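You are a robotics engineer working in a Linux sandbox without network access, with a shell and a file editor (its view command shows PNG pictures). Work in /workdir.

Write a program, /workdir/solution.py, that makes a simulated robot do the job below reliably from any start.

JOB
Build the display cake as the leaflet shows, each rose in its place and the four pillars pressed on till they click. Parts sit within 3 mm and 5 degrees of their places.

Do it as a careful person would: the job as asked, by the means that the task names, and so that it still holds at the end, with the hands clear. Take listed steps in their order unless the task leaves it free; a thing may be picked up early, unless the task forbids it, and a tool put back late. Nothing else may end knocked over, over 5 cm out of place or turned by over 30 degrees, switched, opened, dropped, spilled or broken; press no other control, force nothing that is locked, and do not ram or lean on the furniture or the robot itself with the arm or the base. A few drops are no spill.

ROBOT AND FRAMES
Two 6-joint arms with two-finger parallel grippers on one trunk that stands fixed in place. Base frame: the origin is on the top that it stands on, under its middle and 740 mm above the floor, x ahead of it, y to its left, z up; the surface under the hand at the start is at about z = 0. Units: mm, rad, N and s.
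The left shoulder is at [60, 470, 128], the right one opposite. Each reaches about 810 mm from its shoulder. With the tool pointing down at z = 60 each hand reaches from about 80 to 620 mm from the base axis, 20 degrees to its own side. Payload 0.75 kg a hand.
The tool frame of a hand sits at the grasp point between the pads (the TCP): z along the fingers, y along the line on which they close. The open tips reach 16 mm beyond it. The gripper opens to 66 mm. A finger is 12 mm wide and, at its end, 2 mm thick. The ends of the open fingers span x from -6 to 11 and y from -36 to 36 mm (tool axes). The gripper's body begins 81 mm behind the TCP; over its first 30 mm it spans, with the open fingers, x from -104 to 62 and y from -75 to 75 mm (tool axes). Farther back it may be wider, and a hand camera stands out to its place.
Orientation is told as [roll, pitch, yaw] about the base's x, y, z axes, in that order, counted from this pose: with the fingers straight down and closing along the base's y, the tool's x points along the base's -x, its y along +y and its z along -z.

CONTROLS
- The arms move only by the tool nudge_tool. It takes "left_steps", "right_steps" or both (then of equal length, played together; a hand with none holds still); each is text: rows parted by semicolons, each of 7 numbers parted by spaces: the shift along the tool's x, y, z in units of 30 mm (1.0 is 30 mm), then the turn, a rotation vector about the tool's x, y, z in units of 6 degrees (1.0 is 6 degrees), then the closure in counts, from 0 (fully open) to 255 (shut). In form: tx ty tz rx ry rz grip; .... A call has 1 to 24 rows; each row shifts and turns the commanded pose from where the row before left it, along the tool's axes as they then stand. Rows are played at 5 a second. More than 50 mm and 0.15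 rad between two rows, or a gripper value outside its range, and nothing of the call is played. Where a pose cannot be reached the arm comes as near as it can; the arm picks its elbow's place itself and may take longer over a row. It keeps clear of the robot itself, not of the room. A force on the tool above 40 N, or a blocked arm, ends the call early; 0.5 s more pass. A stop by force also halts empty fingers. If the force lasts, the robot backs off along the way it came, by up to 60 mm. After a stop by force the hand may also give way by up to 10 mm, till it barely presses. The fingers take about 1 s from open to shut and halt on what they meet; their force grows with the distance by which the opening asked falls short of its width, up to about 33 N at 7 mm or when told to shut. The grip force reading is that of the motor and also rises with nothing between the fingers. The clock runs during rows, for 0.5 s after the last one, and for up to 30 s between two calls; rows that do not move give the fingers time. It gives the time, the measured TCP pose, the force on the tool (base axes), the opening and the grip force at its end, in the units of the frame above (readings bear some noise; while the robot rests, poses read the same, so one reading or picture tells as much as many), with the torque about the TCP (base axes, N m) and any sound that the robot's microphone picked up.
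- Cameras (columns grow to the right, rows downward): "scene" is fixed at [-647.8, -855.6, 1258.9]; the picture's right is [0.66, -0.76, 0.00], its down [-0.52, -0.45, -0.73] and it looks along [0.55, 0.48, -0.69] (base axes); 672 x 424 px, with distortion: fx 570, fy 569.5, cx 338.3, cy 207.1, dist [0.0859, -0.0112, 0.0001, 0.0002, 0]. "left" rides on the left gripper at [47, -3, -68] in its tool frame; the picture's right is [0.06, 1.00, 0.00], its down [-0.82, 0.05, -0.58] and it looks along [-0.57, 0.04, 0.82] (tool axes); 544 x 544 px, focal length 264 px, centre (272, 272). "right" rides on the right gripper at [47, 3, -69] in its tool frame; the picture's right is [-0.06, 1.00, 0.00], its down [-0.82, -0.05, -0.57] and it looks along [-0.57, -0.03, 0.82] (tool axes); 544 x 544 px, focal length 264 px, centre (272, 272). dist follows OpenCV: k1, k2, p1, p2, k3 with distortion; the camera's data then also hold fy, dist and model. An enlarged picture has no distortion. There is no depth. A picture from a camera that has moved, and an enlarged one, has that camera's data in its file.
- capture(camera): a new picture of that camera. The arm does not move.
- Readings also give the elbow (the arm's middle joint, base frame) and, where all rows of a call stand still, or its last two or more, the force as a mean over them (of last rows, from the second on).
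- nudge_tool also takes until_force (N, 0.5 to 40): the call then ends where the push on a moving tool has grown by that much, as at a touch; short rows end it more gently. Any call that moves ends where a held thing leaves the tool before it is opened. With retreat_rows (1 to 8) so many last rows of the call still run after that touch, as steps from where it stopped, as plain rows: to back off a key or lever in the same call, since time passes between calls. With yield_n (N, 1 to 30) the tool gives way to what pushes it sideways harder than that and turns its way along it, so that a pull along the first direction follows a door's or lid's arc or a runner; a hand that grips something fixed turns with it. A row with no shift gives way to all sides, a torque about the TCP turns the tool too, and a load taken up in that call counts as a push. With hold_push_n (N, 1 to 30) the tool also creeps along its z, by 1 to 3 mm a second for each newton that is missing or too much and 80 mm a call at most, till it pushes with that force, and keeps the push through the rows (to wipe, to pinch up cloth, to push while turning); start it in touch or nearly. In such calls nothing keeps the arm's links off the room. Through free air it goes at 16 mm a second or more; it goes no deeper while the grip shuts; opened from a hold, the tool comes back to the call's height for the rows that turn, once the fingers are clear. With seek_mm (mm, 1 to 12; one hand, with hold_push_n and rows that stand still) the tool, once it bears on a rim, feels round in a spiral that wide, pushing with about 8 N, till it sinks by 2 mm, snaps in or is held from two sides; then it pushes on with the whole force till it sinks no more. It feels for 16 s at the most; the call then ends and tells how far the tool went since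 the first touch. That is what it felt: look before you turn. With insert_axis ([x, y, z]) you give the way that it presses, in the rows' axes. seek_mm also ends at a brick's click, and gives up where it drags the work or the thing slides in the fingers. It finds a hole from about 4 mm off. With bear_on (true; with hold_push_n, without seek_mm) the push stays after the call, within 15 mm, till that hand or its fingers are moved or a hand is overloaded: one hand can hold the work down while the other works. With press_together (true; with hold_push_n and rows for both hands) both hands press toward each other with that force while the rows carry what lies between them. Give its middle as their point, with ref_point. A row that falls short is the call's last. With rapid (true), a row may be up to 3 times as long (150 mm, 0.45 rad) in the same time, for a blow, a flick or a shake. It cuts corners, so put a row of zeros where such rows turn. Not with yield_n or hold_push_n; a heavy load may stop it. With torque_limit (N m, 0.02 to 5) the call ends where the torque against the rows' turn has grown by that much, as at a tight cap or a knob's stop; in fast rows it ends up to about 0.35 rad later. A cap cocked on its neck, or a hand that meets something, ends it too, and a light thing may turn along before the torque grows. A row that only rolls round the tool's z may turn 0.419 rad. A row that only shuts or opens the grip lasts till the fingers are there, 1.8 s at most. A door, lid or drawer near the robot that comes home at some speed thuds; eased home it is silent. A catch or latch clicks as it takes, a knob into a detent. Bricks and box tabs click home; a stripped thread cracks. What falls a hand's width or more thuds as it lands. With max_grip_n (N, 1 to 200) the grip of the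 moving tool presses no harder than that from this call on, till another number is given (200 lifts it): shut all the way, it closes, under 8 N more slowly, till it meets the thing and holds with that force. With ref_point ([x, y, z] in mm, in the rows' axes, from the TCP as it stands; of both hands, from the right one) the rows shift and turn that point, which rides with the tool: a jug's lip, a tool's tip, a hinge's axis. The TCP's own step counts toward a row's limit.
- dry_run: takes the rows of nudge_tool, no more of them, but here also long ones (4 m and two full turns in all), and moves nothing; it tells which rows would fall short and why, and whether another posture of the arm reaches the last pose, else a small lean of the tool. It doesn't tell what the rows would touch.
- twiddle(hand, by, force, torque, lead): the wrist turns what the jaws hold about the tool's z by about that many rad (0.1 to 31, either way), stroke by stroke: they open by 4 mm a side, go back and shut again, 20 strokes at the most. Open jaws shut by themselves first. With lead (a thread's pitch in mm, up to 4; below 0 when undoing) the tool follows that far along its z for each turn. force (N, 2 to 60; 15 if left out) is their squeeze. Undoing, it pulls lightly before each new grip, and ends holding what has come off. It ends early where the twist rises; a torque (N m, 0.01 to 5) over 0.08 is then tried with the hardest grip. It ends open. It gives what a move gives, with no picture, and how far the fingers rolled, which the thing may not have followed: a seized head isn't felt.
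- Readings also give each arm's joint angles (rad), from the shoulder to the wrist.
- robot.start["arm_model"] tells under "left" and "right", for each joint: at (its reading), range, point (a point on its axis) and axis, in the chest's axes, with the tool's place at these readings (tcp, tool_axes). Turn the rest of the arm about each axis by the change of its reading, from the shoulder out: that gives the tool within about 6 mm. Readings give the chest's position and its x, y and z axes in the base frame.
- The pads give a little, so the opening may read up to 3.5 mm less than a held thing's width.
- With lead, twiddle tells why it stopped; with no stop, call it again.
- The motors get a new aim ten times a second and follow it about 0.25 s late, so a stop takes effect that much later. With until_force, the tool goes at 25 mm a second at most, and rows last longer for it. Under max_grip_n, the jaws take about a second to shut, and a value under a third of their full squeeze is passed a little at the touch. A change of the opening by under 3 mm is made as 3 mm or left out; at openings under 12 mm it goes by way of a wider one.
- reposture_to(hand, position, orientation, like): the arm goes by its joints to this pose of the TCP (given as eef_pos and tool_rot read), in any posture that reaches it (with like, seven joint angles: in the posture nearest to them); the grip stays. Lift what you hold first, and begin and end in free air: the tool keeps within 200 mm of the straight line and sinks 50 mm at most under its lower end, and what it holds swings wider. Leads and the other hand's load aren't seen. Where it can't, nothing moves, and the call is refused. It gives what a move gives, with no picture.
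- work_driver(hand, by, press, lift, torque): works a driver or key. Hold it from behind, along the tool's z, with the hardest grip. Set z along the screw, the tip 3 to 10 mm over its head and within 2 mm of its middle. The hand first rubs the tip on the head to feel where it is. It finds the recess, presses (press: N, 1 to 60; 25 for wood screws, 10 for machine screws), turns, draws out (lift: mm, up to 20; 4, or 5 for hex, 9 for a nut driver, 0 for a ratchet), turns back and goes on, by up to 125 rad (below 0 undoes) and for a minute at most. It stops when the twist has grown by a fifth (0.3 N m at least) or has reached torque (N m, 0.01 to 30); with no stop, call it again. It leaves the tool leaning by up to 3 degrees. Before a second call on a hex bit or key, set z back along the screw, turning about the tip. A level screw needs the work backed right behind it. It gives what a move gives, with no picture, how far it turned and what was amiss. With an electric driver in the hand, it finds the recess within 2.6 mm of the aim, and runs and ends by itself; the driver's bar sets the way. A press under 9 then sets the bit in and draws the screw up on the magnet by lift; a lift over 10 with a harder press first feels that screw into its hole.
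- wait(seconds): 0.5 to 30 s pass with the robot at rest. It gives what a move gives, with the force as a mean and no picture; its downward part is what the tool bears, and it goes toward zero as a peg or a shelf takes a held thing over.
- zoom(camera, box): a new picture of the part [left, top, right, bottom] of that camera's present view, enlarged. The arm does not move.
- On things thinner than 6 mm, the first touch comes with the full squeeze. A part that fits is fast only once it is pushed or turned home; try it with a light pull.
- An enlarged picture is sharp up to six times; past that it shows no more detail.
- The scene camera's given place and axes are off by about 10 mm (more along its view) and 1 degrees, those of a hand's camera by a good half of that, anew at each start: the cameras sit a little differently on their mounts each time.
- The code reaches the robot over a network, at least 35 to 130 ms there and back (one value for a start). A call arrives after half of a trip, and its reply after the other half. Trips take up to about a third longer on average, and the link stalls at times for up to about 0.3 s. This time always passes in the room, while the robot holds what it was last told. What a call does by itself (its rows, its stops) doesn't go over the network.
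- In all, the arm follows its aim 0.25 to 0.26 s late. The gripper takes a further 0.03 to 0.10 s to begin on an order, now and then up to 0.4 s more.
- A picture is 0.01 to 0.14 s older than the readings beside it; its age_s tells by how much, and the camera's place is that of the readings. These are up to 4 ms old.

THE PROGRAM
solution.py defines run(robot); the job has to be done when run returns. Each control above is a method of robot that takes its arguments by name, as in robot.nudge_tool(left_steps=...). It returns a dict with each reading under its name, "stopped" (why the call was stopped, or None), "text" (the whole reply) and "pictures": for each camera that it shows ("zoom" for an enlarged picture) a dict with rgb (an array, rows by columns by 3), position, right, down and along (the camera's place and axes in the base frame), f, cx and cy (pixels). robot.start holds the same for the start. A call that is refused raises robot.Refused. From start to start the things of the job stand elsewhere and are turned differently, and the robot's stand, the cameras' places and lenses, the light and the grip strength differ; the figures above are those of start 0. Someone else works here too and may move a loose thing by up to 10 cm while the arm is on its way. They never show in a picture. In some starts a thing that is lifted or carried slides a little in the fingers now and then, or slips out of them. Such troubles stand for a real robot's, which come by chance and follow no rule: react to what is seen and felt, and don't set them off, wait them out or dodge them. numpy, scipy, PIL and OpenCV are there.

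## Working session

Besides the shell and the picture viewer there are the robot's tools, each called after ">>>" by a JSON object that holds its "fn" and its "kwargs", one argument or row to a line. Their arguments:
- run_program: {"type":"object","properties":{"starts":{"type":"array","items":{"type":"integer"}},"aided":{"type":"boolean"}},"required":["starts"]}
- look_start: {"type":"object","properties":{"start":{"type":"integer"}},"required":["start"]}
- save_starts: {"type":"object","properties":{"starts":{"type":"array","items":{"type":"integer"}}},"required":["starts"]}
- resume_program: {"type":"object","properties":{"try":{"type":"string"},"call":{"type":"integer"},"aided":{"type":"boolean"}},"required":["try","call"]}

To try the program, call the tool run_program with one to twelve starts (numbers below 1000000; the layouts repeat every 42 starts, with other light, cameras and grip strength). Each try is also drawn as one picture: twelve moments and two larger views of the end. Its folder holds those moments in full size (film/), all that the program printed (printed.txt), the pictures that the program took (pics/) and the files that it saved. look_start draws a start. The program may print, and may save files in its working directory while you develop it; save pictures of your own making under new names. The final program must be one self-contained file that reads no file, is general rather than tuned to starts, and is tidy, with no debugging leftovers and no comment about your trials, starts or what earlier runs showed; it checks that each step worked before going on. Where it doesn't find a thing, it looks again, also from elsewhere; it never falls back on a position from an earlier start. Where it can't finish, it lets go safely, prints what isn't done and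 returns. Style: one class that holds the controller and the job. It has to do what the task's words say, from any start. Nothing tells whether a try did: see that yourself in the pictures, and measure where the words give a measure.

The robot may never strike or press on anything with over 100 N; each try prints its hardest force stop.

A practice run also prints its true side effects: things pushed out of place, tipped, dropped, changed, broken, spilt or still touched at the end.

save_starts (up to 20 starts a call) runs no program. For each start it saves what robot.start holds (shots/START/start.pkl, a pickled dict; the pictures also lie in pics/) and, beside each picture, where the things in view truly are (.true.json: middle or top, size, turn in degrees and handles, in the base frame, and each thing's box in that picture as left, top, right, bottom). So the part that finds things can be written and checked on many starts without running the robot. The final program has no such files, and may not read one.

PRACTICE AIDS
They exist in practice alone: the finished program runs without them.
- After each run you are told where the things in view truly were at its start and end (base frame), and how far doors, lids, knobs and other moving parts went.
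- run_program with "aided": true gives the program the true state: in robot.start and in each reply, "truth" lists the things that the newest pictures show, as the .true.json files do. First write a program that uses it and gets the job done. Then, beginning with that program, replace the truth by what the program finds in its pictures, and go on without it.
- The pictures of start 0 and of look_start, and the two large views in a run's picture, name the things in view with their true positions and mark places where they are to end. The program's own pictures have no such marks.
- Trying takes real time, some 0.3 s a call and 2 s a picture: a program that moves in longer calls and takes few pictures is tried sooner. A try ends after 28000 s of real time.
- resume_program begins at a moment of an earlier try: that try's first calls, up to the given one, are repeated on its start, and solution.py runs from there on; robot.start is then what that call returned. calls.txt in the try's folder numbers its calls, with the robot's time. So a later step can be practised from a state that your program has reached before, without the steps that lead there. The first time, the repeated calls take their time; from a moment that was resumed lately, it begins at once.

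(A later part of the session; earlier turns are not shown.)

```bash
cd /workdir; cat src/a_geometry.py src/b_shapes.py
```

```text
"""Builds the display cake with two arms, guided by the two hand cameras.

The arms are first calibrated on the bottom tier. Every part is then found by
fitting its outline to pictures, picked up, measured again in the hand, put in
its place and checked there. Lengths are in mm and poses are 4x4 matrices.
"""
import itertools
from types import SimpleNamespace as Record

import cv2
import numpy as np
from scipy import ndimage
from scipy.optimize import least_squares
from scipy.sparse.csgraph import dijkstra
from scipy.spatial.distance import cdist
from scipy.spatial.transform import Rotation

# ------------------------------------------------------------------ geometry

X, Y, Z = 0, 1, 2
DEG = np.pi / 180
DOWN = np.diag([-1.0, 1.0, -1.0, 1.0])


def turn(axis, angle):
    """Pose(s) turned about a coordinate axis."""
    angle = np.asarray(angle, float)
    pose = np.tile(np.eye(4), angle.shape + (1, 1))
    i, j = (axis + 1) % 3, (axis + 2) % 3
    pose[..., i, i] = pose[..., j, j] = np.cos(angle)
    pose[..., j, i] = np.sin(angle)
    pose[..., i, j] = -np.sin(angle)
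    return pose


def shift(x=0.0, y=0.0, z=0.0):
    """Pose(s) shifted along the coordinate axes."""
    offset = np.stack(np.broadcast_arrays(x, y, z), -1)
    pose = np.tile(np.eye(4), offset.shape[:-1] + (1, 1))
    pose[..., :3, 3] = offset
    return pose


def twist(step):
    """Pose from a shift and a rotation vector."""
    pose = np.eye(4)
    pose[:3, :3] = cv2.Rodrigues(np.array(step[3:6], float))[0]
    pose[:3, 3] = step[:3]
    return pose


def untwist(pose):
    """Shift and rotation vector of pose(s)."""
    rotation = Rotation.from_matrix(pose[..., :3, :3]).as_rotvec()
    return np.concatenate([pose[..., :3, 3], rotation], -1)


def inverse(pose):
    return np.linalg.inv(pose)


def carry(pose, points):
    """Points (n, 3) given in the frame(s) of pose, in the outer frame."""
    return np.asarray(points, float) @ np.swapaxes(pose[..., :3, :3], -1, -2) + pose[..., None, :3, 3]


def length(vectors):
    return np.linalg.norm(vectors, axis=-1)


def unit(vectors):
    return vectors / (length(vectors)[..., None] + 1e-12)


def grid(*axes):
    """All combinations of the given values, as one flat array for each axis."""
    return [a.ravel() for a in np.meshgrid(*axes, indexing="ij")]


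def among(item, items):
    return any(item is other for other in items)


def apart(first, last, lever):
    """Distance between poses; a turn counts as the way that it makes at a lever (mm)."""
    return length(untwist(inverse(first) @ last) * (1, 1, 1, lever, lever, lever))


def between(first, last, count):
    """Poses on the straight way from first to last, without first."""
    step = untwist(inverse(first) @ last)
    return np.array([first @ twist(step * t) for t in np.arange(1, count + 1) / count])


# ---------------------------------------------------------------------- arms

HANDS = ("left", "right")
OTHER = {"left": "right", "right": "left"}
SIDE = {"left": -1.0, "right": 1.0}
SHOULDER = {"left": np.array([60, 470, 127.9]), "right": np.array([60, -470, 127.9])}
ELBOW, FOREARM, HAND_LENGTH = (59.55, 0.0, 300.0), 300.0, 199.7
JOINT_LOW = np.array([-1.2, -1.5, 0.55, -2.9, 0.18, -2.95])
JOINT_HIGH = np.array([1.33, 1.15, 2.8, 2.9, 2.1, 2.95])
JOINT_FRICTION = np.array([3.0, 9.0, 7.0, 2.0, 3.5, 2.0]) * 1e-3
JOINT_STIFFNESS = np.array([43.0, 265.0, 227.0, 10.0, 37.0, 10.0]) * 1e3
JOINT_WEIGHT = np.array([1.0, 1.0, 0.8, 0.3, 0.4, 0.2])
POSTURE_WEIGHT = np.array([2.0, 1.5, 1.0, 0.8, 1.0, 0.6])
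# How large an arm's errors may be: six joint offsets, shift and tilt of its
# base, shift and turn of its camera.
ERROR_SPREAD = np.array([0.05] * 6 + [3.0] * 3 + [0.007] * 2 + [4.0] * 3 + [0.01] * 3)
CALIBRATION_VIEWS = 10
FULL_OPENING = 66.0
FAR = 30.0


def arm_links(hand, joints):
    """Poses of the upper arm, the forearm and the tool for joint angles (..., 6)."""
    side, q = SIDE[hand], np.moveaxis(joints, -1, 0)
    upper = shift(*SHOULDER[hand]) @ turn(Z, side * q[0]) @ turn(Y, q[1])
    fore = upper @ shift(*ELBOW) @ turn(Y, q[2])
    wrist = fore @ shift(z=FOREARM) @ turn(Z, side * q[3]) @ turn(Y, q[4]) @ turn(Z, side * q[5])
    return upper, fore, wrist @ shift(z=HAND_LENGTH)


def arm_joints(hand, tool):
    """Joint angles, elbow up, for tool pose(s); an arm that falls short is stretched."""
    side, upper, kink = SIDE[hand], np.hypot(ELBOW[0], ELBOW[2]), np.arctan2(ELBOW[0], ELBOW[2])
    wrist = tool[..., :3, 3] - HAND_LENGTH * tool[..., :3, Z] - SHOULDER[hand]
    swing = np.arctan2(wrist[..., Y], wrist[..., X])
    bend = np.arccos(np.clip((length(wrist) ** 2 - upper ** 2 - FOREARM ** 2) / (2 * upper * FOREARM), -1, 1))
    lean = (np.arctan2(length(wrist[..., :2]), wrist[..., Z])
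            - np.arctan2(FOREARM * np.sin(bend), upper + FOREARM * np.cos(bend)))
    m = turn(Y, -lean - bend) @ turn(Z, -swing) @ tool
    return np.stack([side * swing, lean - kink, bend + kink, side * np.arctan2(m[..., 1, 2], m[..., 0, 2]),
                     np.arccos(np.clip(m[..., 2, 2], -1, 1)), side * np.arctan2(m[..., 2, 1], -m[..., 2, 0])], -1)


def finger_balls(opening):
    """Balls (x, y, z, radius) that fill the two fingers, in the tool frame."""
    depth, across, side = grid([1.5, 6, 11, 17, 24, 32, 42, 53, 65, 77, 88], (-1, 1), (-1, 1))
    radius = np.clip(1 + 0.14 * depth, 1.5, 10)
    half_width = np.minimum(6 + 0.316 * depth, 30)
    return np.stack([across * (half_width - radius), side * (opening / 2 + 0.09 * depth + radius),
                     16 - depth, radius], 1)


HAND_BALLS = np.array([(x, y, -96, 18) for x in (-10, 10) for y in (-60, -30, 0, 30, 60)]
                      + [(x, y, z, 15) for x, z in ((-96, -111), (-78, -119)) for y in (-10, 10)]
                      + [(47, 0, -68, 14), (-50, 0, -128, 18), (0, 0, -130, 34), (0, 0, -165, 34),
                         (0, 0, -200, 42)], float)
UPPER_BALLS = np.array([(0, 0, z, 32) for z in (150, 200, 250)] + [(15, 0, 300, 38), (60, 0, 300, 38)], float)
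FORE_BALLS = np.array([(0, 0, z, 34) for z in (60, 110, 160, 210, 260)], float)

# -------------------------------------------------------------------- shapes
# A shape is a list of convex pieces of one colour each. Its frame has the
# origin under its middle and z up, as the thing stands in the finished cake.


def piece(colour, points, is_round=False, slack=0.0):
    """A convex piece; slack is how far (mm) the real outline strays from it."""
    points = np.asarray(points, float)
    low, high = points.min(0), points.max(0)
    return Record(colour=colour, points=points, middle=(low + high) / 2, half=(high - low) / 2,
                  is_round=is_round, slack=slack)


def lathe(colour, profile, at=(0.0, 0.0), slack=0.0):
    """A round piece from its profile of (radius, height) pairs."""
    angle = np.arange(64) * 2 * np.pi / 64
    rings = [np.stack([at[0] + r * np.cos(angle), at[1] + r * np.sin(angle), z + 0 * angle], 1) for r, z in profile]
    return piece(colour, np.vstack(rings), True, slack)


def box(colour, xs, ys, zs):
    return piece(colour, list(itertools.product(xs, ys, zs)))


def rose_shape(colour, size):
    """A rose: stem, calyx and head, the last two scaled to its size."""
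    def scaled(profile):
        return [(r * size, STEM + z * size) for r, z in profile]
    return [lathe("white", [(2.2, 0), (4.0, 3.1), (4.0, STEM)]),
            lathe("green", scaled([(10.8, 0), (16, 3.25)]), slack=0.1),
            lathe(colour, scaled([(12.9, 3.25), (20.7, 19.7), (14, 24.7), (5, 27)]), slack=1.3)]


def heart_half(side):
    lobe = [(11.1 + 11.25 * np.cos(a), 50.4 + 11.25 * np.sin(a)) for a in np.arange(-50, 161, 15) * DEG]
    return piece("gold", [(x, side * y, z) for y, z in [(0, 22.5), (0, 50), *lobe] for x in (-6, 6)], slack=0.2)


def finger_shape(opening):
    """The two fingers, in the tool frame."""
    sections = ((17, 6.5, 0, 2), (-60, 30, 7, 26), (-76, 30, 8, 28))
    return [piece("none", [(x, side * (opening / 2 + out), z) for z, half, *outs in sections
                           for x in (-half, half) for out in outs]) for side in (-1, 1)]


STEM = 16.0
TIER_TOP, PLATE_TOP, PLATE_RADIUS, SOCKET_RING = 82.0, 86.0, 67.95, 87.0
PILLAR_HEIGHT, PIN, UPPER_PLATE, TOP_TIER, PLUG = 75.0, 8.0, 4.0, 48.0, 11.0
PEGS = [(x, y) for x in (36.0, -36.0) for y in (36.0, -36.0)]
SOCKETS = [(-SOCKET_RING * np.cos(a * DEG), SOCKET_RING * np.sin(a * DEG)) for a in (38, 0, -38)]
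SMALL_ROSES = ("pink rose", "yellow rose", "white rose")

SHAPES = {
    "bottom tier": [lathe("board", [(124.75, 11.1)], slack=0.4),
                    lathe("none", [(114, 12), (114, 23)]),
                    lathe("brown", [(105.05, 23), (105.05, 78.7), (104.6, 80.3), (103.5, 81.4), (101.9, 81.8)]),
                    lathe("white", [(PLATE_RADIUS, PLATE_TOP)]),
                    lathe("hole", [(4.45, PLATE_TOP + 0.01)])]
    + [lathe("white", [(7.6, TIER_TOP + 0.75)], at) for at in SOCKETS]
    + [lathe("pearl", [(3.95, PLATE_TOP), (3.95, 96), (2.9, 98)], at, slack=0.1) for at in PEGS],
    "red rose": rose_shape("red", 1.0),
    **{kind: rose_shape(kind.split()[0], 0.75) for kind in SMALL_ROSES},
    "pillar": [lathe("white", [(12.5, 0), (12.5, 5), (9, 10.9)]),
               lathe("white", [(9, 10.9), (7.5, 63.8)], slack=0.1),
               lathe("white", [(7.5, 63.8), (11, 69.8), (11, PILLAR_HEIGHT)])],
    "upper plate": [lathe("ivory", [(66.8, PIN), (66.8, PIN + UPPER_PLATE)], slack=0.8),
                    lathe("pearl", [(14.25, PIN + UPPER_PLATE), (14.25, 32), (13, 34)], slack=0.1)]
    + [lathe("ivory", [(2.5, 0), (4, 2), (4, PIN)], at) for at in PEGS],
    "top tier": [lathe("pearl", [(50.6, 0), (52.7, 0.9), (53.6, 3), (52.7, 5.1), (50.6, 6)], slack=0.5),
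                 lathe("brown", [(50, 6), (50, 18.2)], slack=0.2),
                 lathe("gold", [(50.4, 18.2), (50.4, 30.3)]),
                 lathe("brown", [(50, 30.3), (50, 44.3), (48.9, 46.9), (46.3, TOP_TIER)]),
                 lathe("hole", [(15, TOP_TIER + 0.01)], slack=0.5)],
    "topper": [lathe("gold", [(13.3, 0), (14.6, 2), (14.6, PLUG)]),
               lathe("gold", [(20.9, PLUG), (20.9, 13.7), (19.9, 14.7)]),
               lathe("gold", [(5.5, 14.7), (3.5, 26)]), heart_half(1), heart_half(-1)],
    "block": [box("wood", (-28, 28), (-120, 120), (0, 24))],
    "leaflet": [box("white", (0, 1), (-210, 210), (4, 297)),
                piece("none", [(x, y, z) for x, z in ((1, 4), (1, 297), (240, 122)) for y in (-212, 212)])],
}

LEAFLET_LEAN = 27 * DEG
# The cake's level surfaces: their heights over each part's origin, and their radii.
TOPS = {"bottom tier": (TIER_TOP + 2, 110), "upper plate": (PIN + UPPER_PLATE, 70), "top tier": (TOP_TIER, 50)}

# The loose things: how many there are, their main colour, the tilts (degrees)
# at which they can rest, the usual one first, and the turn about their axis after which they look alike.
LOOSE = {
    "block": Record(count=1, colour="wood", tilts=(0,), period=180),
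    "upper plate": Record(count=1, colour="white", tilts=(0,), period=0),
    "top tier": Record(count=1, colour="brown", tilts=(0,), period=0),
    "topper": Record(count=1, colour="gold", tilts=(0, 108), period=180),
    "pillar": Record(count=4, colour="white", tilts=(91, 0, 180), period=0),
    "red rose": Record(count=1, colour="red", tilts=(90, 180, 138, 55, 0), period=0),
    **{kind: Record(count=1, colour=kind.split()[0], tilts=(0, 55, 90, 138, 180), period=0) for kind in SMALL_ROSES},
}
TRUNK = [lathe("none", [(48, 0), (48, 800)])]
ARM_BASES = [lathe("none", [(radius, 0), (radius, height)], SHOULDER[hand][:2])
             for hand in HANDS for radius, height in ((111, 36), (80, 160))]


def depth_outside(solid, points):
    """Distance of points (in the shape's frame) from a piece's bounding box or cylinder."""
    offset = abs(points - solid.middle)
    over = offset - solid.half
    if solid.is_round:
        over = np.stack([length(offset[..., :2]) - solid.half[X], over[..., Z]], -1)
    return length(np.maximum(over, 0)) + np.minimum(over.max(-1), 0)


def shape_balls(shape):
    """Small balls on a shape's corners, to check it for collisions while it is carried."""
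    points = np.vstack([p.points[::4 if p.half[X] > 30 else 8 if p.is_round else 1] for p in shape])
    return np.c_[points, np.zeros(len(points))]


def corners(shape):
    return np.vstack([p.points for p in shape])


def middle_of(shape, pose):
    points = corners(shape)
    return carry(pose, [(points.min(0) + points.max(0)) / 2])[0]


def span_of(shape):
    return np.ptp(corners(shape), axis=0).max()


def resting(kind, tilt):
    """Poses in which a thing rests at a tilt on a level surface, with its middle over the origin."""
    shape, pose = SHAPES[kind], turn(Y, tilt * DEG)
    pose = shift(-middle_of(shape, pose)[X], 0, -carry(pose, corners(shape))[:, Z].min()) @ pose
    return turn(Z, np.arange(0, 360 if tilt % 180 else LOOSE[kind].period or 1, 20) * DEG) @ pose


def thing(kind, pose, shape=None, is_sure=True):
    return Record(kind=kind, pose=pose, shape=shape or SHAPES[kind], is_sure=is_sure)


def merged(things, frame):
    """Things as one shape in a frame."""
    return [piece(p.colour, carry(inverse(frame) @ item.pose, p.points), p.is_round, p.slack)
            for item in things for p in item.shape]


# --------------------------------------------------------------------- grips


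def grips(width, heights, leans, backs, spins=range(0, 360, 15), aside=0.0, is_final=True):
    """A family of ways to hold a part, each with one tool pose (in the part's frame) for each spin about its axis.

    The fingers cross the part's axis at a height, leaning from it with the camera on the lower side,
    and drawn back by some mm. The first values are preferred. Final grips leave the part free to be fitted.
    """
    height, lean, back = (values[:, None] for values in grid(heights, leans, backs))
    ranks = grid(range(len(heights)), np.minimum(range(len(leans)), 4), range(len(backs)))
    return Record(width=width, is_final=is_final, costs=0.25 * sum(ranks),
                  tools=turn(Z, np.array(spins) * DEG) @ shift(0, aside, height) @ turn(Y, -lean * DEG) @ DOWN
                  @ shift(z=-back))


FINGER_ROOM, LIFT, HOVER = 8.0, 45.0, 28.0
ACROSS = (90, -90, 75, 105, -75, -105, 60, 120, -60, -120, 135, -135, 45, -45)
ALONG = (180, 0, 155, -155, 25, -25)
FINE = range(0, 360, 5)

# For each part: its tilt when it is put down on the table, how deep it goes into its seat, the turn after
# which it fits again, how hard it is squeezed, the elevations from which it is watched, and its grips.
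HANDLING = {
    "red rose": Record(rest=90, depth=STEM, period=15, squeeze=6, watch=(8, 35), grips=[
        grips(37, (31,), (50, 45, 55, 40, 30, 20), (6,)),
        grips(37, (29,), ACROSS + ALONG, (6, 9), is_final=False)]),
    **{kind: Record(rest=90, depth=STEM, period=15, squeeze=6, watch=(8, 35), grips=[
        grips(28, (30,), (40, 45, 30, 50, 20), (7,)),
        grips(28, (26,), ACROSS + ALONG, (8, 11), is_final=False)]) for kind in SMALL_ROSES},
    "pillar": Record(rest=91, depth=12, period=15, squeeze=200, watch=(8, 35), grips=[
        grips(17, (43, 36), (50, 55, 45, 60, 40), (10,)),
        grips(17, (36, 22, 52), ACROSS, (10, 13), FINE, is_final=False)]),
    "upper plate": Record(rest=0, depth=PIN, period=90, squeeze=200, watch=(-2, 2), grips=[
        grips(28.5, (27,), (25, 35, 15, 45), (6,))]),
    "top tier": Record(rest=0, depth=22, period=15, squeeze=6, watch=(8, 35), grips=[
        grips(40, (TOP_TIER,), (15, 25, 35), (5,), aside=aside) for aside in (30.5, -30.5)]),
    "topper": Record(rest=0, depth=PLUG, period=180, squeeze=15, watch=(8, 35), grips=[
        grips(12, (45,), (45, 55, 35, 65, 25), (6,), (90, 270)),
        grips(12, (45,), (0, -25, -45, -65), (6,), (90, 270), is_final=False),
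        grips(44.7, (50.4,), (45, 55, 35, 65, -45, -55, -35, -65), (6, 9), (0, 180), is_final=False)]),
}
```

```bash
cd /workdir; cat src/c_vision.py src/d_finding.py
```

```text
# -------------------------------------------------------------------- vision
# A view is a picture (rgb) with the camera's pose (x right, y down, z along),
# its focal length f and its principal point (centre).

# Colour: hue, hue tolerance, least and most saturation, least and most value.
COLOURS = {
    "table": (185, 35, 0.22, 1.0, 8, 255),
    "white": (0, 180, 0.0, 0.22, 28, 255),
    "pearl": (35, 180, 0.0, 0.35, 28, 255),
    "ivory": (40, 40, 0.0, 0.4, 22, 255),
    "brown": (8, 24, 0.22, 0.66, 14, 170),
    "red": (354, 16, 0.62, 1.0, 14, 255),
    "pink": (335, 22, 0.22, 0.68, 35, 255),
    "yellow": (52, 22, 0.5, 1.0, 20, 255),
    "gold": (52, 32, 0.3, 1.0, 20, 255),
    "board": (65, 45, 0.25, 1.0, 14, 255),
    "wood": (38, 24, 0.14, 0.68, 40, 255),
    "green": (115, 42, 0.3, 1.0, 10, 200),
    "hole": (0, 180, 0.0, 1.0, 0, 75),
}


def hsv(rgb):
    return cv2.cvtColor(np.ascontiguousarray(rgb, np.float32), cv2.COLOR_RGB2HSV)


def has_colour(image, colour):
    """Which pixels of an HSV image have the named colour."""
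    hue, tolerance, pale, strong, dark, bright = COLOURS[colour]
    h, s, v = np.moveaxis(image, -1, 0)
    if colour in ("gold", "wood"):
        pale = np.where(v > 235, 0.03, pale)
    if colour == "ivory":
        tolerance = np.where(s < 0.22, 180, tolerance)
    return ((abs((h - hue + 180) % 360 - 180) <= tolerance) & (s >= pale) & (s <= strong)
            & (v >= dark) & (v <= bright + (bright == 255) * 99))


def project(view, points):
    """Pixels and depths of points."""
    local = (points - view.pose[:3, 3]) @ view.pose[:3, :3]
    depth = np.maximum(local[..., Z], 2.0)
    return view.centre + view.f * local[..., :2] / depth[..., None], depth


def on_level(view, pixels, height):
    """Where the rays of pixels meet a level plane; rays that miss it end far away."""
    pixels = np.asarray(pixels, float)
    rays = np.concatenate([(pixels - view.centre) / view.f, np.ones_like(pixels[..., :1])], -1) @ view.pose[:3, :3].T
    return view.pose[:3, 3] + rays * (height - view.pose[Z, 3]) / np.minimum(rays[..., Z:], -1e-3)


def sample(image, pixels):
    """Image values at pixels (rows, columns, 2)."""
    pixels = (pixels - 0.5).astype(np.float32)
    return cv2.remap(image, pixels[..., 0], pixels[..., 1], cv2.INTER_LINEAR, borderMode=cv2.BORDER_REPLICATE)


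def lookup(image, pixels):
    rows, columns = image.shape[:2]
    return image[np.clip(pixels[..., 1], 0, rows - 1).astype(int), np.clip(pixels[..., 0], 0, columns - 1).astype(int)]


def covers(shape, eye):
    """For each pair of pieces, whether the first is in front of the second as seen from a point."""
    middles, halves = np.array([p.middle for p in shape]), np.array([p.half for p in shape])
    rise, distance = middles[:, None, Z] - middles[:, Z], length(middles[:, :2] - eye[:2]) - halves[:, X]
    stacked = abs(rise) >= halves[:, None, Z] + halves[:, Z] - 0.5
    tops = middles[:, Z] + halves[:, Z]
    return np.where(stacked, (rise > 0) == (eye[Z] > np.minimum(tops[:, None], tops)), distance[:, None] < distance)


def draw(view, shape, pose):
    """Index of the piece seen at each pixel (-1: none), and each piece's outline points."""
    labels, outlines = np.full(view.rgb.shape[:2], -1), []
    in_front = np.c_[covers(shape, (inverse(pose) @ view.pose)[:3, 3]), np.ones(len(shape), bool)]
    for index, solid in enumerate(shape):
        pixels, depth = project(view, carry(pose, solid.points))
        pixels = np.clip(pixels, -3e4, 3e4)
        hull = cv2.convexHull(pixels.astype(np.float32), returnPoints=False)[:, 0]
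        outlines.append(solid.points[hull])
        low, high = np.clip([pixels.min(0), pixels.max(0) + 1], 0, len(labels)).astype(int)
        window = labels[low[Y]:high[Y], low[X]:high[X]]
        if window.size and depth.max() > 2:
            filled = cv2.fillConvexPoly(np.zeros(window.shape, np.uint8),
                                        np.round((pixels[hull] - low - 0.5) * 16).astype(np.int32), 1, shift=4)
            window[(filled > 0) & in_front[index, window]] = index
    return labels, outlines


def outline_points(view, shape, pose):
    """Points of a shape's visible outline, with outward picture normals and piece indices."""
    labels, outlines = draw(view, shape, pose)
    colours = np.array([p.colour for p in shape] + ["background"])
    found = []
    for index, corners in enumerate(outlines):
        corners = np.vstack([corners, corners[:1]])
        pixels = project(view, carry(pose, corners))[0]
        way = np.r_[0, np.cumsum(length(np.diff(pixels, axis=0)) + 1e-6)]
        count = int(np.clip(way[-1] / 5, 16, 110))
        at = np.interp((np.arange(count) + 0.5) / count * way[-1], way, np.arange(len(way)))
        side, part = at.astype(int), (at % 1)[:, None]
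        points = corners[side] * (1 - part) + corners[side + 1] * part
        spots = project(view, carry(pose, points))[0]
        normals = unit(pixels[side + 1] - pixels[side])[:, ::-1] * (1, -1)
        normals *= np.sign(np.sum(normals * (spots - pixels.mean(0)), 1))[:, None]
        outside = lookup(labels, spots + 2.5 * normals)
        keep = ((lookup(labels, spots - 1.5 * normals) == index) & (colours[index] != "none")
                & (colours[outside] != colours[index]) & (colours[outside] != "none")
                & (spots.min(1) > 4) & (spots.max(1) < len(labels) - 4) & ~lookup(view.hidden, spots))
        found.append((points[keep], normals[keep], np.full(keep.sum(), index)))
    return [np.concatenate(column) for column in zip(*found)]


def find_edges(view, shape, pose, reach):
    """Looks for the picture's edges within reach (mm) of a shape's outline."""
    points, normals, pieces = outline_points(view, shape, pose)
    spots, depth = project(view, carry(pose, points))
    slack = np.array([p.slack for p in shape])[pieces]
    edges = Record(view=view, points=points, normals=normals, pieces=pieces, slack=slack, spots=spots,
                   size=depth / view.f, found=np.zeros(len(points), bool))
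    if not len(points):
        return edges
    steps, side = np.arange(-20, 21), 4
    step = np.maximum((reach + slack) / edges.size / 14, 0.5)
    line = spots[:, None] + (steps * step[:, None])[..., None] * normals[:, None]
    along = (normals[:, ::-1] * (1, -1) * step[:, None])[:, None]
    profile = sum(sample(view.rgb, line + k * along) for k in (-1.5, 0, 1.5)) / 3
    tones, inside = hsv(profile), np.zeros(profile.shape[:2], bool)
    for index in set(pieces):
        inside[pieces == index] = has_colour(tones[pieces == index], shape[index].colour)
    soft = np.log(profile + 25)
    change = soft[:, side + 1:1 - side] - soft[:, side - 1:-side - 1]
    contrast = length(change - 0.7 * change.mean(-1, keepdims=True))
    score = (np.minimum(contrast, 0.15 + 0.2 * contrast) * inside[:, :-2 * side]
             * np.where(inside[:, 2 * side:], 0.35, 1) * np.exp(-0.5 * (steps[side:-side] / 14) ** 2))
    best, rows = score.argmax(1), np.arange(len(points))
    window = profile[rows[:, None], best[:, None] + np.arange(2 * side + 1)] ** 2.2
    span = window[:, :1] - window[:, -1:]
    share = np.clip(np.sum((window - window[:, -1:]) * span, -1) / (np.sum(span ** 2, -1) + 1e-9), 0, 1)
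    edges.spots = spots + ((steps[best] + share.sum(1) - 0.5) * step)[:, None] * normals
    edges.found = (score[rows, best] > 0.015) & ~lookup(view.hidden, edges.spots)
    return edges


def edge_gaps(edges, pose):
    """Distances (mm) between a shape's outline and the edges found for it."""
    spots = project(edges.view, carry(pose, edges.points))[0]
    return np.sum((spots - edges.spots) * edges.normals, 1) * edges.size


def fit_pose(views, shape, pose, spread, reaches=(4, 2, 1, 0.6)):
    """Fits a shape's pose to views.

    spread tells how far the pose may be off: along and about the base's axes.
    Returns the pose and the share of its outline that lies on edges.
    """
    middle = shift(*middle_of(shape, pose))
    centred, spread, step = inverse(middle) @ pose, np.asarray(spread, float), np.zeros(6)

    def moved(x):
        return middle @ twist(x * spread) @ centred

    def residuals(x):
        return np.concatenate([(edge_gaps(e, moved(x)) / n)[e.found] for e, n in zip(edges, noise)])

    for reach in reaches:
        edges = [find_edges(view, shape, moved(step), reach) for view in views]
        noise = [0.2 * reach + 0.3 * e.size + e.slack for e in edges]
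        for _ in range(5):
            gaps = residuals(step)
            slopes = np.stack([residuals(step + d) - gaps for d in np.eye(6) * 1e-3], 1) * 1e3
            weighted = slopes.T * (0.3 / (1 + gaps ** 2))
            step = step - np.linalg.solve(weighted @ slopes + np.eye(6), weighted @ gaps + step)
    total = sum(len(e.points) for e in edges)
    return moved(step), np.sum(abs(residuals(step)) < 2) / max(total, 20)



# How far a guessed pose may be off, for a thing that rests on a level surface and for one that may not.
ON_SURFACE = (10, 10, 1.0, 0.02, 0.02, 0.4)
LEANING = (10, 10, 6, 0.25, 0.25, 0.4)


def camera_pose(picture):
    pose = shift(*picture["position"])
    axes = np.stack([picture["right"], picture["down"], picture["along"]], 1)
    pose[:3, :3] = Rotation.from_matrix(axes).as_matrix()
    return pose


def heading(pose):
    return np.arctan2(pose[Y, X], pose[X, X])


def azimuth_of(direction):
    return np.arctan2(direction[Y], direction[X]) / DEG


def tilt_of(pose):
    return np.arccos(np.clip(pose[Z, Z], -1, 1)) / DEG


def standing(pose):
    """The pose set level on the table, with its place and heading kept."""
    return shift(*pose[:2, 3]) @ turn(Z, heading(pose))


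def blobs(mask, least):
    """The connected patches of a mask with at least that many pixels, largest first."""
    labels = ndimage.label(mask)[0]
    sizes = np.bincount(labels.ravel())
    return [labels == i for i in np.argsort(-sizes) if i and sizes[i] >= least]


def pixels_of(mask):
    return np.argwhere(mask)[:, ::-1] + 0.5


def spot_cake(view, last_pose, brightness):
    """A first guess of the cake's pose, from its bright plate and sockets on the dark icing."""
    smooth = cv2.GaussianBlur(view.rgb, (0, 0), 1)
    icing, patches = smooth[..., 0] > 1.06 * smooth[..., 1], []
    for patch in blobs(has_colour(hsv(smooth), "white") & (smooth.min(2) > brightness) & ~view.hidden, 12)[:20]:
        patch = ndimage.binary_fill_holes(patch)
        away = cv2.distanceTransform((~patch).astype(np.uint8), cv2.DIST_L2, 3)
        rim = (away > 2.5) & (away < 5) & ~view.hidden
        if rim.any() and icing[rim].mean() > 0.55:
            patches.append((patch, (away > 0) & (away < 1.5) & ~view.hidden))
    if not patches or patches[0][0].sum() < 1500:
        return None
    rim = on_level(view, pixels_of(patches[0][1]), PLATE_TOP)[:, :2]
    *middle, radius = least_squares(lambda c: length(rim - c[:2]) - c[2], [*rim.mean(0), PLATE_RADIUS],
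                                    loss="cauchy", f_scale=2).x
    scale = (PLATE_RADIUS + 0.5) / radius
    spots = [(on_level(view, pixels_of(p).mean(0), TIER_TOP)[:2] - middle) * scale for p, _ in patches[1:]]
    if last_pose is None:
        headings, needed = np.arange(-180, 180) * DEG, 3
    else:
        headings, needed = heading(last_pose) + np.arange(-10, 11) * DEG, 2
    sockets = carry(turn(Z, headings), np.c_[SOCKETS, np.zeros(3)])[..., :2]
    misses = np.minimum(length(sockets[:, :, None] - np.array([(0, 0)] + spots)).min(2), 9)
    best = misses.sum(1).argmin()
    if np.sum(misses[best] < 9) < needed:
        return None
    eye = view.pose[:3, 3]
    return shift(*(eye + (np.r_[middle, PLATE_TOP] - eye) * scale)) @ shift(z=-PLATE_TOP) @ turn(Z, headings[best])


def measure_cake(view, last_pose):
    """The bare cake's pose as one view shows it, or None."""
    guesses = [spot_cake(view, last_pose, brightness) for brightness in (55, 100, 150, 200)]
    fits = [fit_pose([view], SHAPES["bottom tier"], guess, (30, 30, 30, 0.1, 0.1, 0.1), (9, 6, 4, 2, 1, 1))
            for guess in guesses if guess is not None]
    pose, quality = max(fits, key=lambda fit: fit[1], default=(None, 0))
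    return pose if quality > 0.6 else None


def white_balance(view, cake_pose):
    """Gains that make the cake's white plate neutral."""
    colours = view.rgb[(draw(view, SHAPES["bottom tier"], cake_pose)[0] == 3) & ~view.hidden]
    colours = colours[colours.max(1) <= max(243, np.percentile(colours.max(1), 3))]
    white = np.median(colours / colours.mean(1, keepdims=True), 0)
    return (1 / white).astype(np.float32)


def crop(view, point, width, size=96):
    """A small view of width (mm) round a point."""
    pixel, depth = project(view, point)
    scale = size * depth / (width * view.f)
    matrix = np.c_[np.eye(2) * scale, size / 2 - 0.5 - (pixel - 0.5) * scale]
    smooth = cv2.GaussianBlur(view.rgb, (0, 0), max(0.4 / scale, 0.5))
    hidden = cv2.warpAffine(view.hidden.astype(np.uint8), matrix, (size, size), flags=cv2.INTER_NEAREST, borderValue=1)
    return Record(pose=view.pose, f=view.f * scale, centre=(view.centre - pixel) * scale + size / 2,
                  rgb=cv2.warpAffine(smooth, matrix, (size, size)), hidden=hidden > 0)


def colour_match(view, kind, pose):
    """How well a thing's colours match a small view, for each shift of its image."""
    shape, tones = SHAPES[kind], hsv(view.rgb)
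    labels = draw(view, shape, pose)[0]
    colours = np.array([p.colour for p in shape] + ["background"])[labels]
    band = ndimage.binary_dilation(labels >= 0, iterations=4) & (labels < 0)
    foreign = 0.6 * has_colour(tones, LOOSE[kind].colour) + 0.4 * ~has_colour(tones, "table")
    pairs = [(np.where(view.hidden, 0, -foreign), 1.0 * band)]
    for colour in {p.colour for p in shape}:
        votes = np.where(has_colour(tones, colour), 1, -0.5 * has_colour(tones, "table"))
        pairs.append((np.where(view.hidden, 0.25, votes), 1.0 * (colours == colour)))
    return sum(cv2.filter2D(votes, -1, template, borderType=cv2.BORDER_CONSTANT)
               for votes, template in pairs) / max(np.sum(labels >= 0), 1)


def outline_match(view, kind, pose):
    """How well a thing's outline matches the edges in a small view, for each shift of its image."""
    def directions(image, faint):
        across, down = (cv2.Sobel(image, -1, *order) for order in ((1, 0), (0, 1)))
        return np.array([across ** 2 - down ** 2, 2 * across * down]) / (across ** 2 + down ** 2 + faint ** 2)

    seen = directions(np.log(view.rgb.mean(2, dtype=float) + 25), 0.25) * ~view.hidden
    drawn = directions(cv2.GaussianBlur(1.0 * (draw(view, SHAPES[kind], pose)[0] >= 0), (0, 0), 0.7), 1.5)
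    return sum(cv2.filter2D(edges, -1, template, borderType=cv2.BORDER_CONSTANT)
               for edges, template in zip(seen, drawn)) / (np.hypot(*drawn).sum() + 1)


def shows(view, shape, pose):
    """Whether a view has a free sight of most of a thing."""
    small = crop(view, middle_of(shape, pose), 1.8 * span_of(shape), 32)
    covered = draw(small, shape, pose)[0] >= 0
    return covered.sum() > 20 and small.hidden[covered].mean() < 0.4


def judge(views, kind, pose, spread):
    """Fits a guessed pose to views; the score (up to 1) joins outline and colours."""
    shape = SHAPES[kind]
    pose, quality = fit_pose(views, shape, pose, spread, (9, 7) * (spread is LEANING) + (5, 3, 2, 1, 0.7))
    smalls = [crop(view, middle_of(shape, pose), 1.8 * span_of(shape)) for view in views]
    match = np.mean([colour_match(small, kind, pose)[48, 48] for small in smalls])
    is_usual = abs(tilt_of(pose) - LOOSE[kind].tilts[0]) < 10
    score = max(0.6 * match + 0.4 * quality, quality - 0.1) + 0.06 * is_usual
    return Record(kind=kind, pose=pose, score=score, is_sure=is_usual and score > 0.7)


def guesses_near(view, kind, point, level):
    """For each way in which a thing can rest, its likeliest poses near a point, with how well they match."""
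    shape = SHAPES[kind]
    small, found = crop(view, point, 2.4 * span_of(shape)), []
    for tilt in LOOSE[kind].tilts:
        guesses = []
        for rest in resting(kind, tilt):
            height = level + middle_of(shape, rest)[Z]
            centred = shift(*on_level(small, (48, 48), height)[:2], level) @ rest
            match = colour_match(small, kind, centred) + 0.6 * outline_match(small, kind, centred)
            best = np.array(np.unravel_index(match.argmax(), match.shape))[::-1]
            guesses.append((match.max(), shift(*on_level(small, best, height)[:2], level) @ rest))
        found += sorted(guesses, key=lambda guess: -guess[0])[:3]
    found.sort(key=lambda guess: -guess[0])
    return [guess for guess in found if guess[0] > found[0][0] - 0.3]


def spot(view, others, kind, level, allowed):
    """The things of a kind that a view shows resting at a level, at points that are allowed.

    Each guess also has to agree with those of the other views that show it.
    """
    shape, found = SHAPES[kind], []
    coloured = has_colour(hsv(cv2.GaussianBlur(view.rgb, (0, 0), 0.8)), LOOSE[kind].colour)
    coloured = ndimage.binary_opening(coloured & ~view.hidden, iterations=2)
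    pixels = pixels_of(coloured)
    coloured[coloured] = allowed(on_level(view, pixels, level + 10))
    patches = blobs(coloured, 40)[:10]
    while patches:
        patch = patches.pop(0)
        point = on_level(view, pixels_of(patch).mean(0), level + 15)
        if not 0.05 < patch.sum() * (project(view, point)[1] / view.f / span_of(shape)) ** 2 < 5:
            continue
        guesses = guesses_near(view, kind, point, level)
        views = [view] + [other for other in others if shows(other, shape, guesses[0][1])][:2]
        fits = [judge(views, kind, pose, ON_SURFACE) for match, pose in guesses if match > 0.45]
        best = max(fits, key=lambda fit: fit.score, default=None)
        if best and best.score > 0.5:
            found.append(best)
            covered = ndimage.binary_dilation(draw(view, shape, best.pose)[0] >= 0, iterations=3)
            patches += blobs(patch & ~covered, 40) if np.any(patch & covered) else []
    return found


def turned_to_pins(views, pose):
    """The upper plate's pose, turned about its axis to where the views show its pins."""
    def evidence(turned):
        edges = [find_edges(view, SHAPES["upper plate"], turned, 2) for view in views]
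        return sum(np.sum((e.found & (e.pieces > 1)) / (1 + 4 * edge_gaps(e, turned) ** 2)) for e in edges)
    return max(pose @ turn(Z, np.arange(-45, 45, 1.5) * DEG), key=evidence)


def table_limits(views):
    """The least and the most x and y of the table top, as these views show it."""
    xs = np.arange(-895, 900, 10.0)
    cells, seen = np.stack([*np.meshgrid(xs, xs, indexing="ij"), np.zeros((len(xs),) * 2)], -1), False
    for view in views:
        pixels, depth = project(view, cells)
        tones = hsv(view.rgb)
        top = ndimage.binary_opening(has_colour(tones, "table") & (tones[..., 2] < 240) & ~view.hidden, iterations=3)
        seen = seen | (lookup(top, pixels) & (depth > 50) & (abs(pixels / len(top) - 0.5).max(-1) < 0.5))
    top = blobs(ndimage.binary_opening(seen), 1)[0]
    return np.array([xs[top.sum(axis) > 12][[0, -1]] for axis in (1, 0)]).T


def spot_leaflet(views, low, high):
    """The leaflet's pose, from the line along which it stands on the table between two x."""
    feet = []
    for view in views:
        tones = hsv(view.rgb)
        paper = ndimage.binary_opening(has_colour(tones, "white") & (tones[..., 2] > 60) & ~view.hidden, iterations=2)
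        table = ndimage.binary_opening(has_colour(tones, "table"), iterations=2)
        feet.append(on_level(view, pixels_of(paper & ndimage.binary_dilation(table, iterations=8)), 0))
    feet = np.vstack(feet)
    feet, best = feet[(feet[:, X] > low) & (feet[:, X] < high)], (0, None)
    for angle in np.arange(-30, 31) * DEG:
        local = carry(turn(Z, -angle), feet)
        taken, xs, ys = np.histogram2d(local[:, X], local[:, Y], (np.arange(0, 900, 6), np.arange(-900, 900, 10)))
        support = ndimage.uniform_filter1d(1.0 * (taken > 0), 42, axis=1)
        i, j = np.unravel_index(support.argmax(), support.shape)
        if support[i, j] > best[0]:
            best = support[i, j], turn(Z, angle) @ shift(xs[i], ys[j]) @ turn(Y, LEAFLET_LEAN)
    if best[0] < 0.5:
        return None
    return fit_pose(views, SHAPES["leaflet"][:1], best[1], (15, 40, 0.5, 0.002, 0.002, 0.05), (30, 15, 8, 4, 3))[0]


def read_rose_order(view, leaflet):
    """The small roses from left to right, as the leaflet's view from above draws them."""
    across, up = np.meshgrid(np.arange(-5, -205, -0.25), np.arange(110, 6, -0.25))
    page = sample(view.rgb, project(view, carry(leaflet, np.stack([0 * up, across, up], -1)))[0])
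    ink = ndimage.binary_opening(~has_colour(hsv(page), "white"), iterations=2)
    for patch in blobs(ndimage.binary_opening(ndimage.binary_fill_holes(ink), iterations=6), 8000):
        middle, radius = cv2.minEnclosingCircle(pixels_of(patch).astype(np.float32))
        if patch.sum() < 0.85 * np.pi * radius ** 2:
            continue
        votes = []
        for x, y in SOCKETS:
            icon = middle + (np.array([-y, -x]) + np.stack(np.meshgrid(*[np.arange(-8, 9)] * 2), -1)) * radius / 125
            tones = hsv(sample(page, icon))
            votes.append({kind: has_colour(tones, LOOSE[kind].colour).mean() for kind in SMALL_ROSES})
        order = [max(vote, key=vote.get) for vote in votes]
        if len(set(order)) == 3:
            return order
    return None
```

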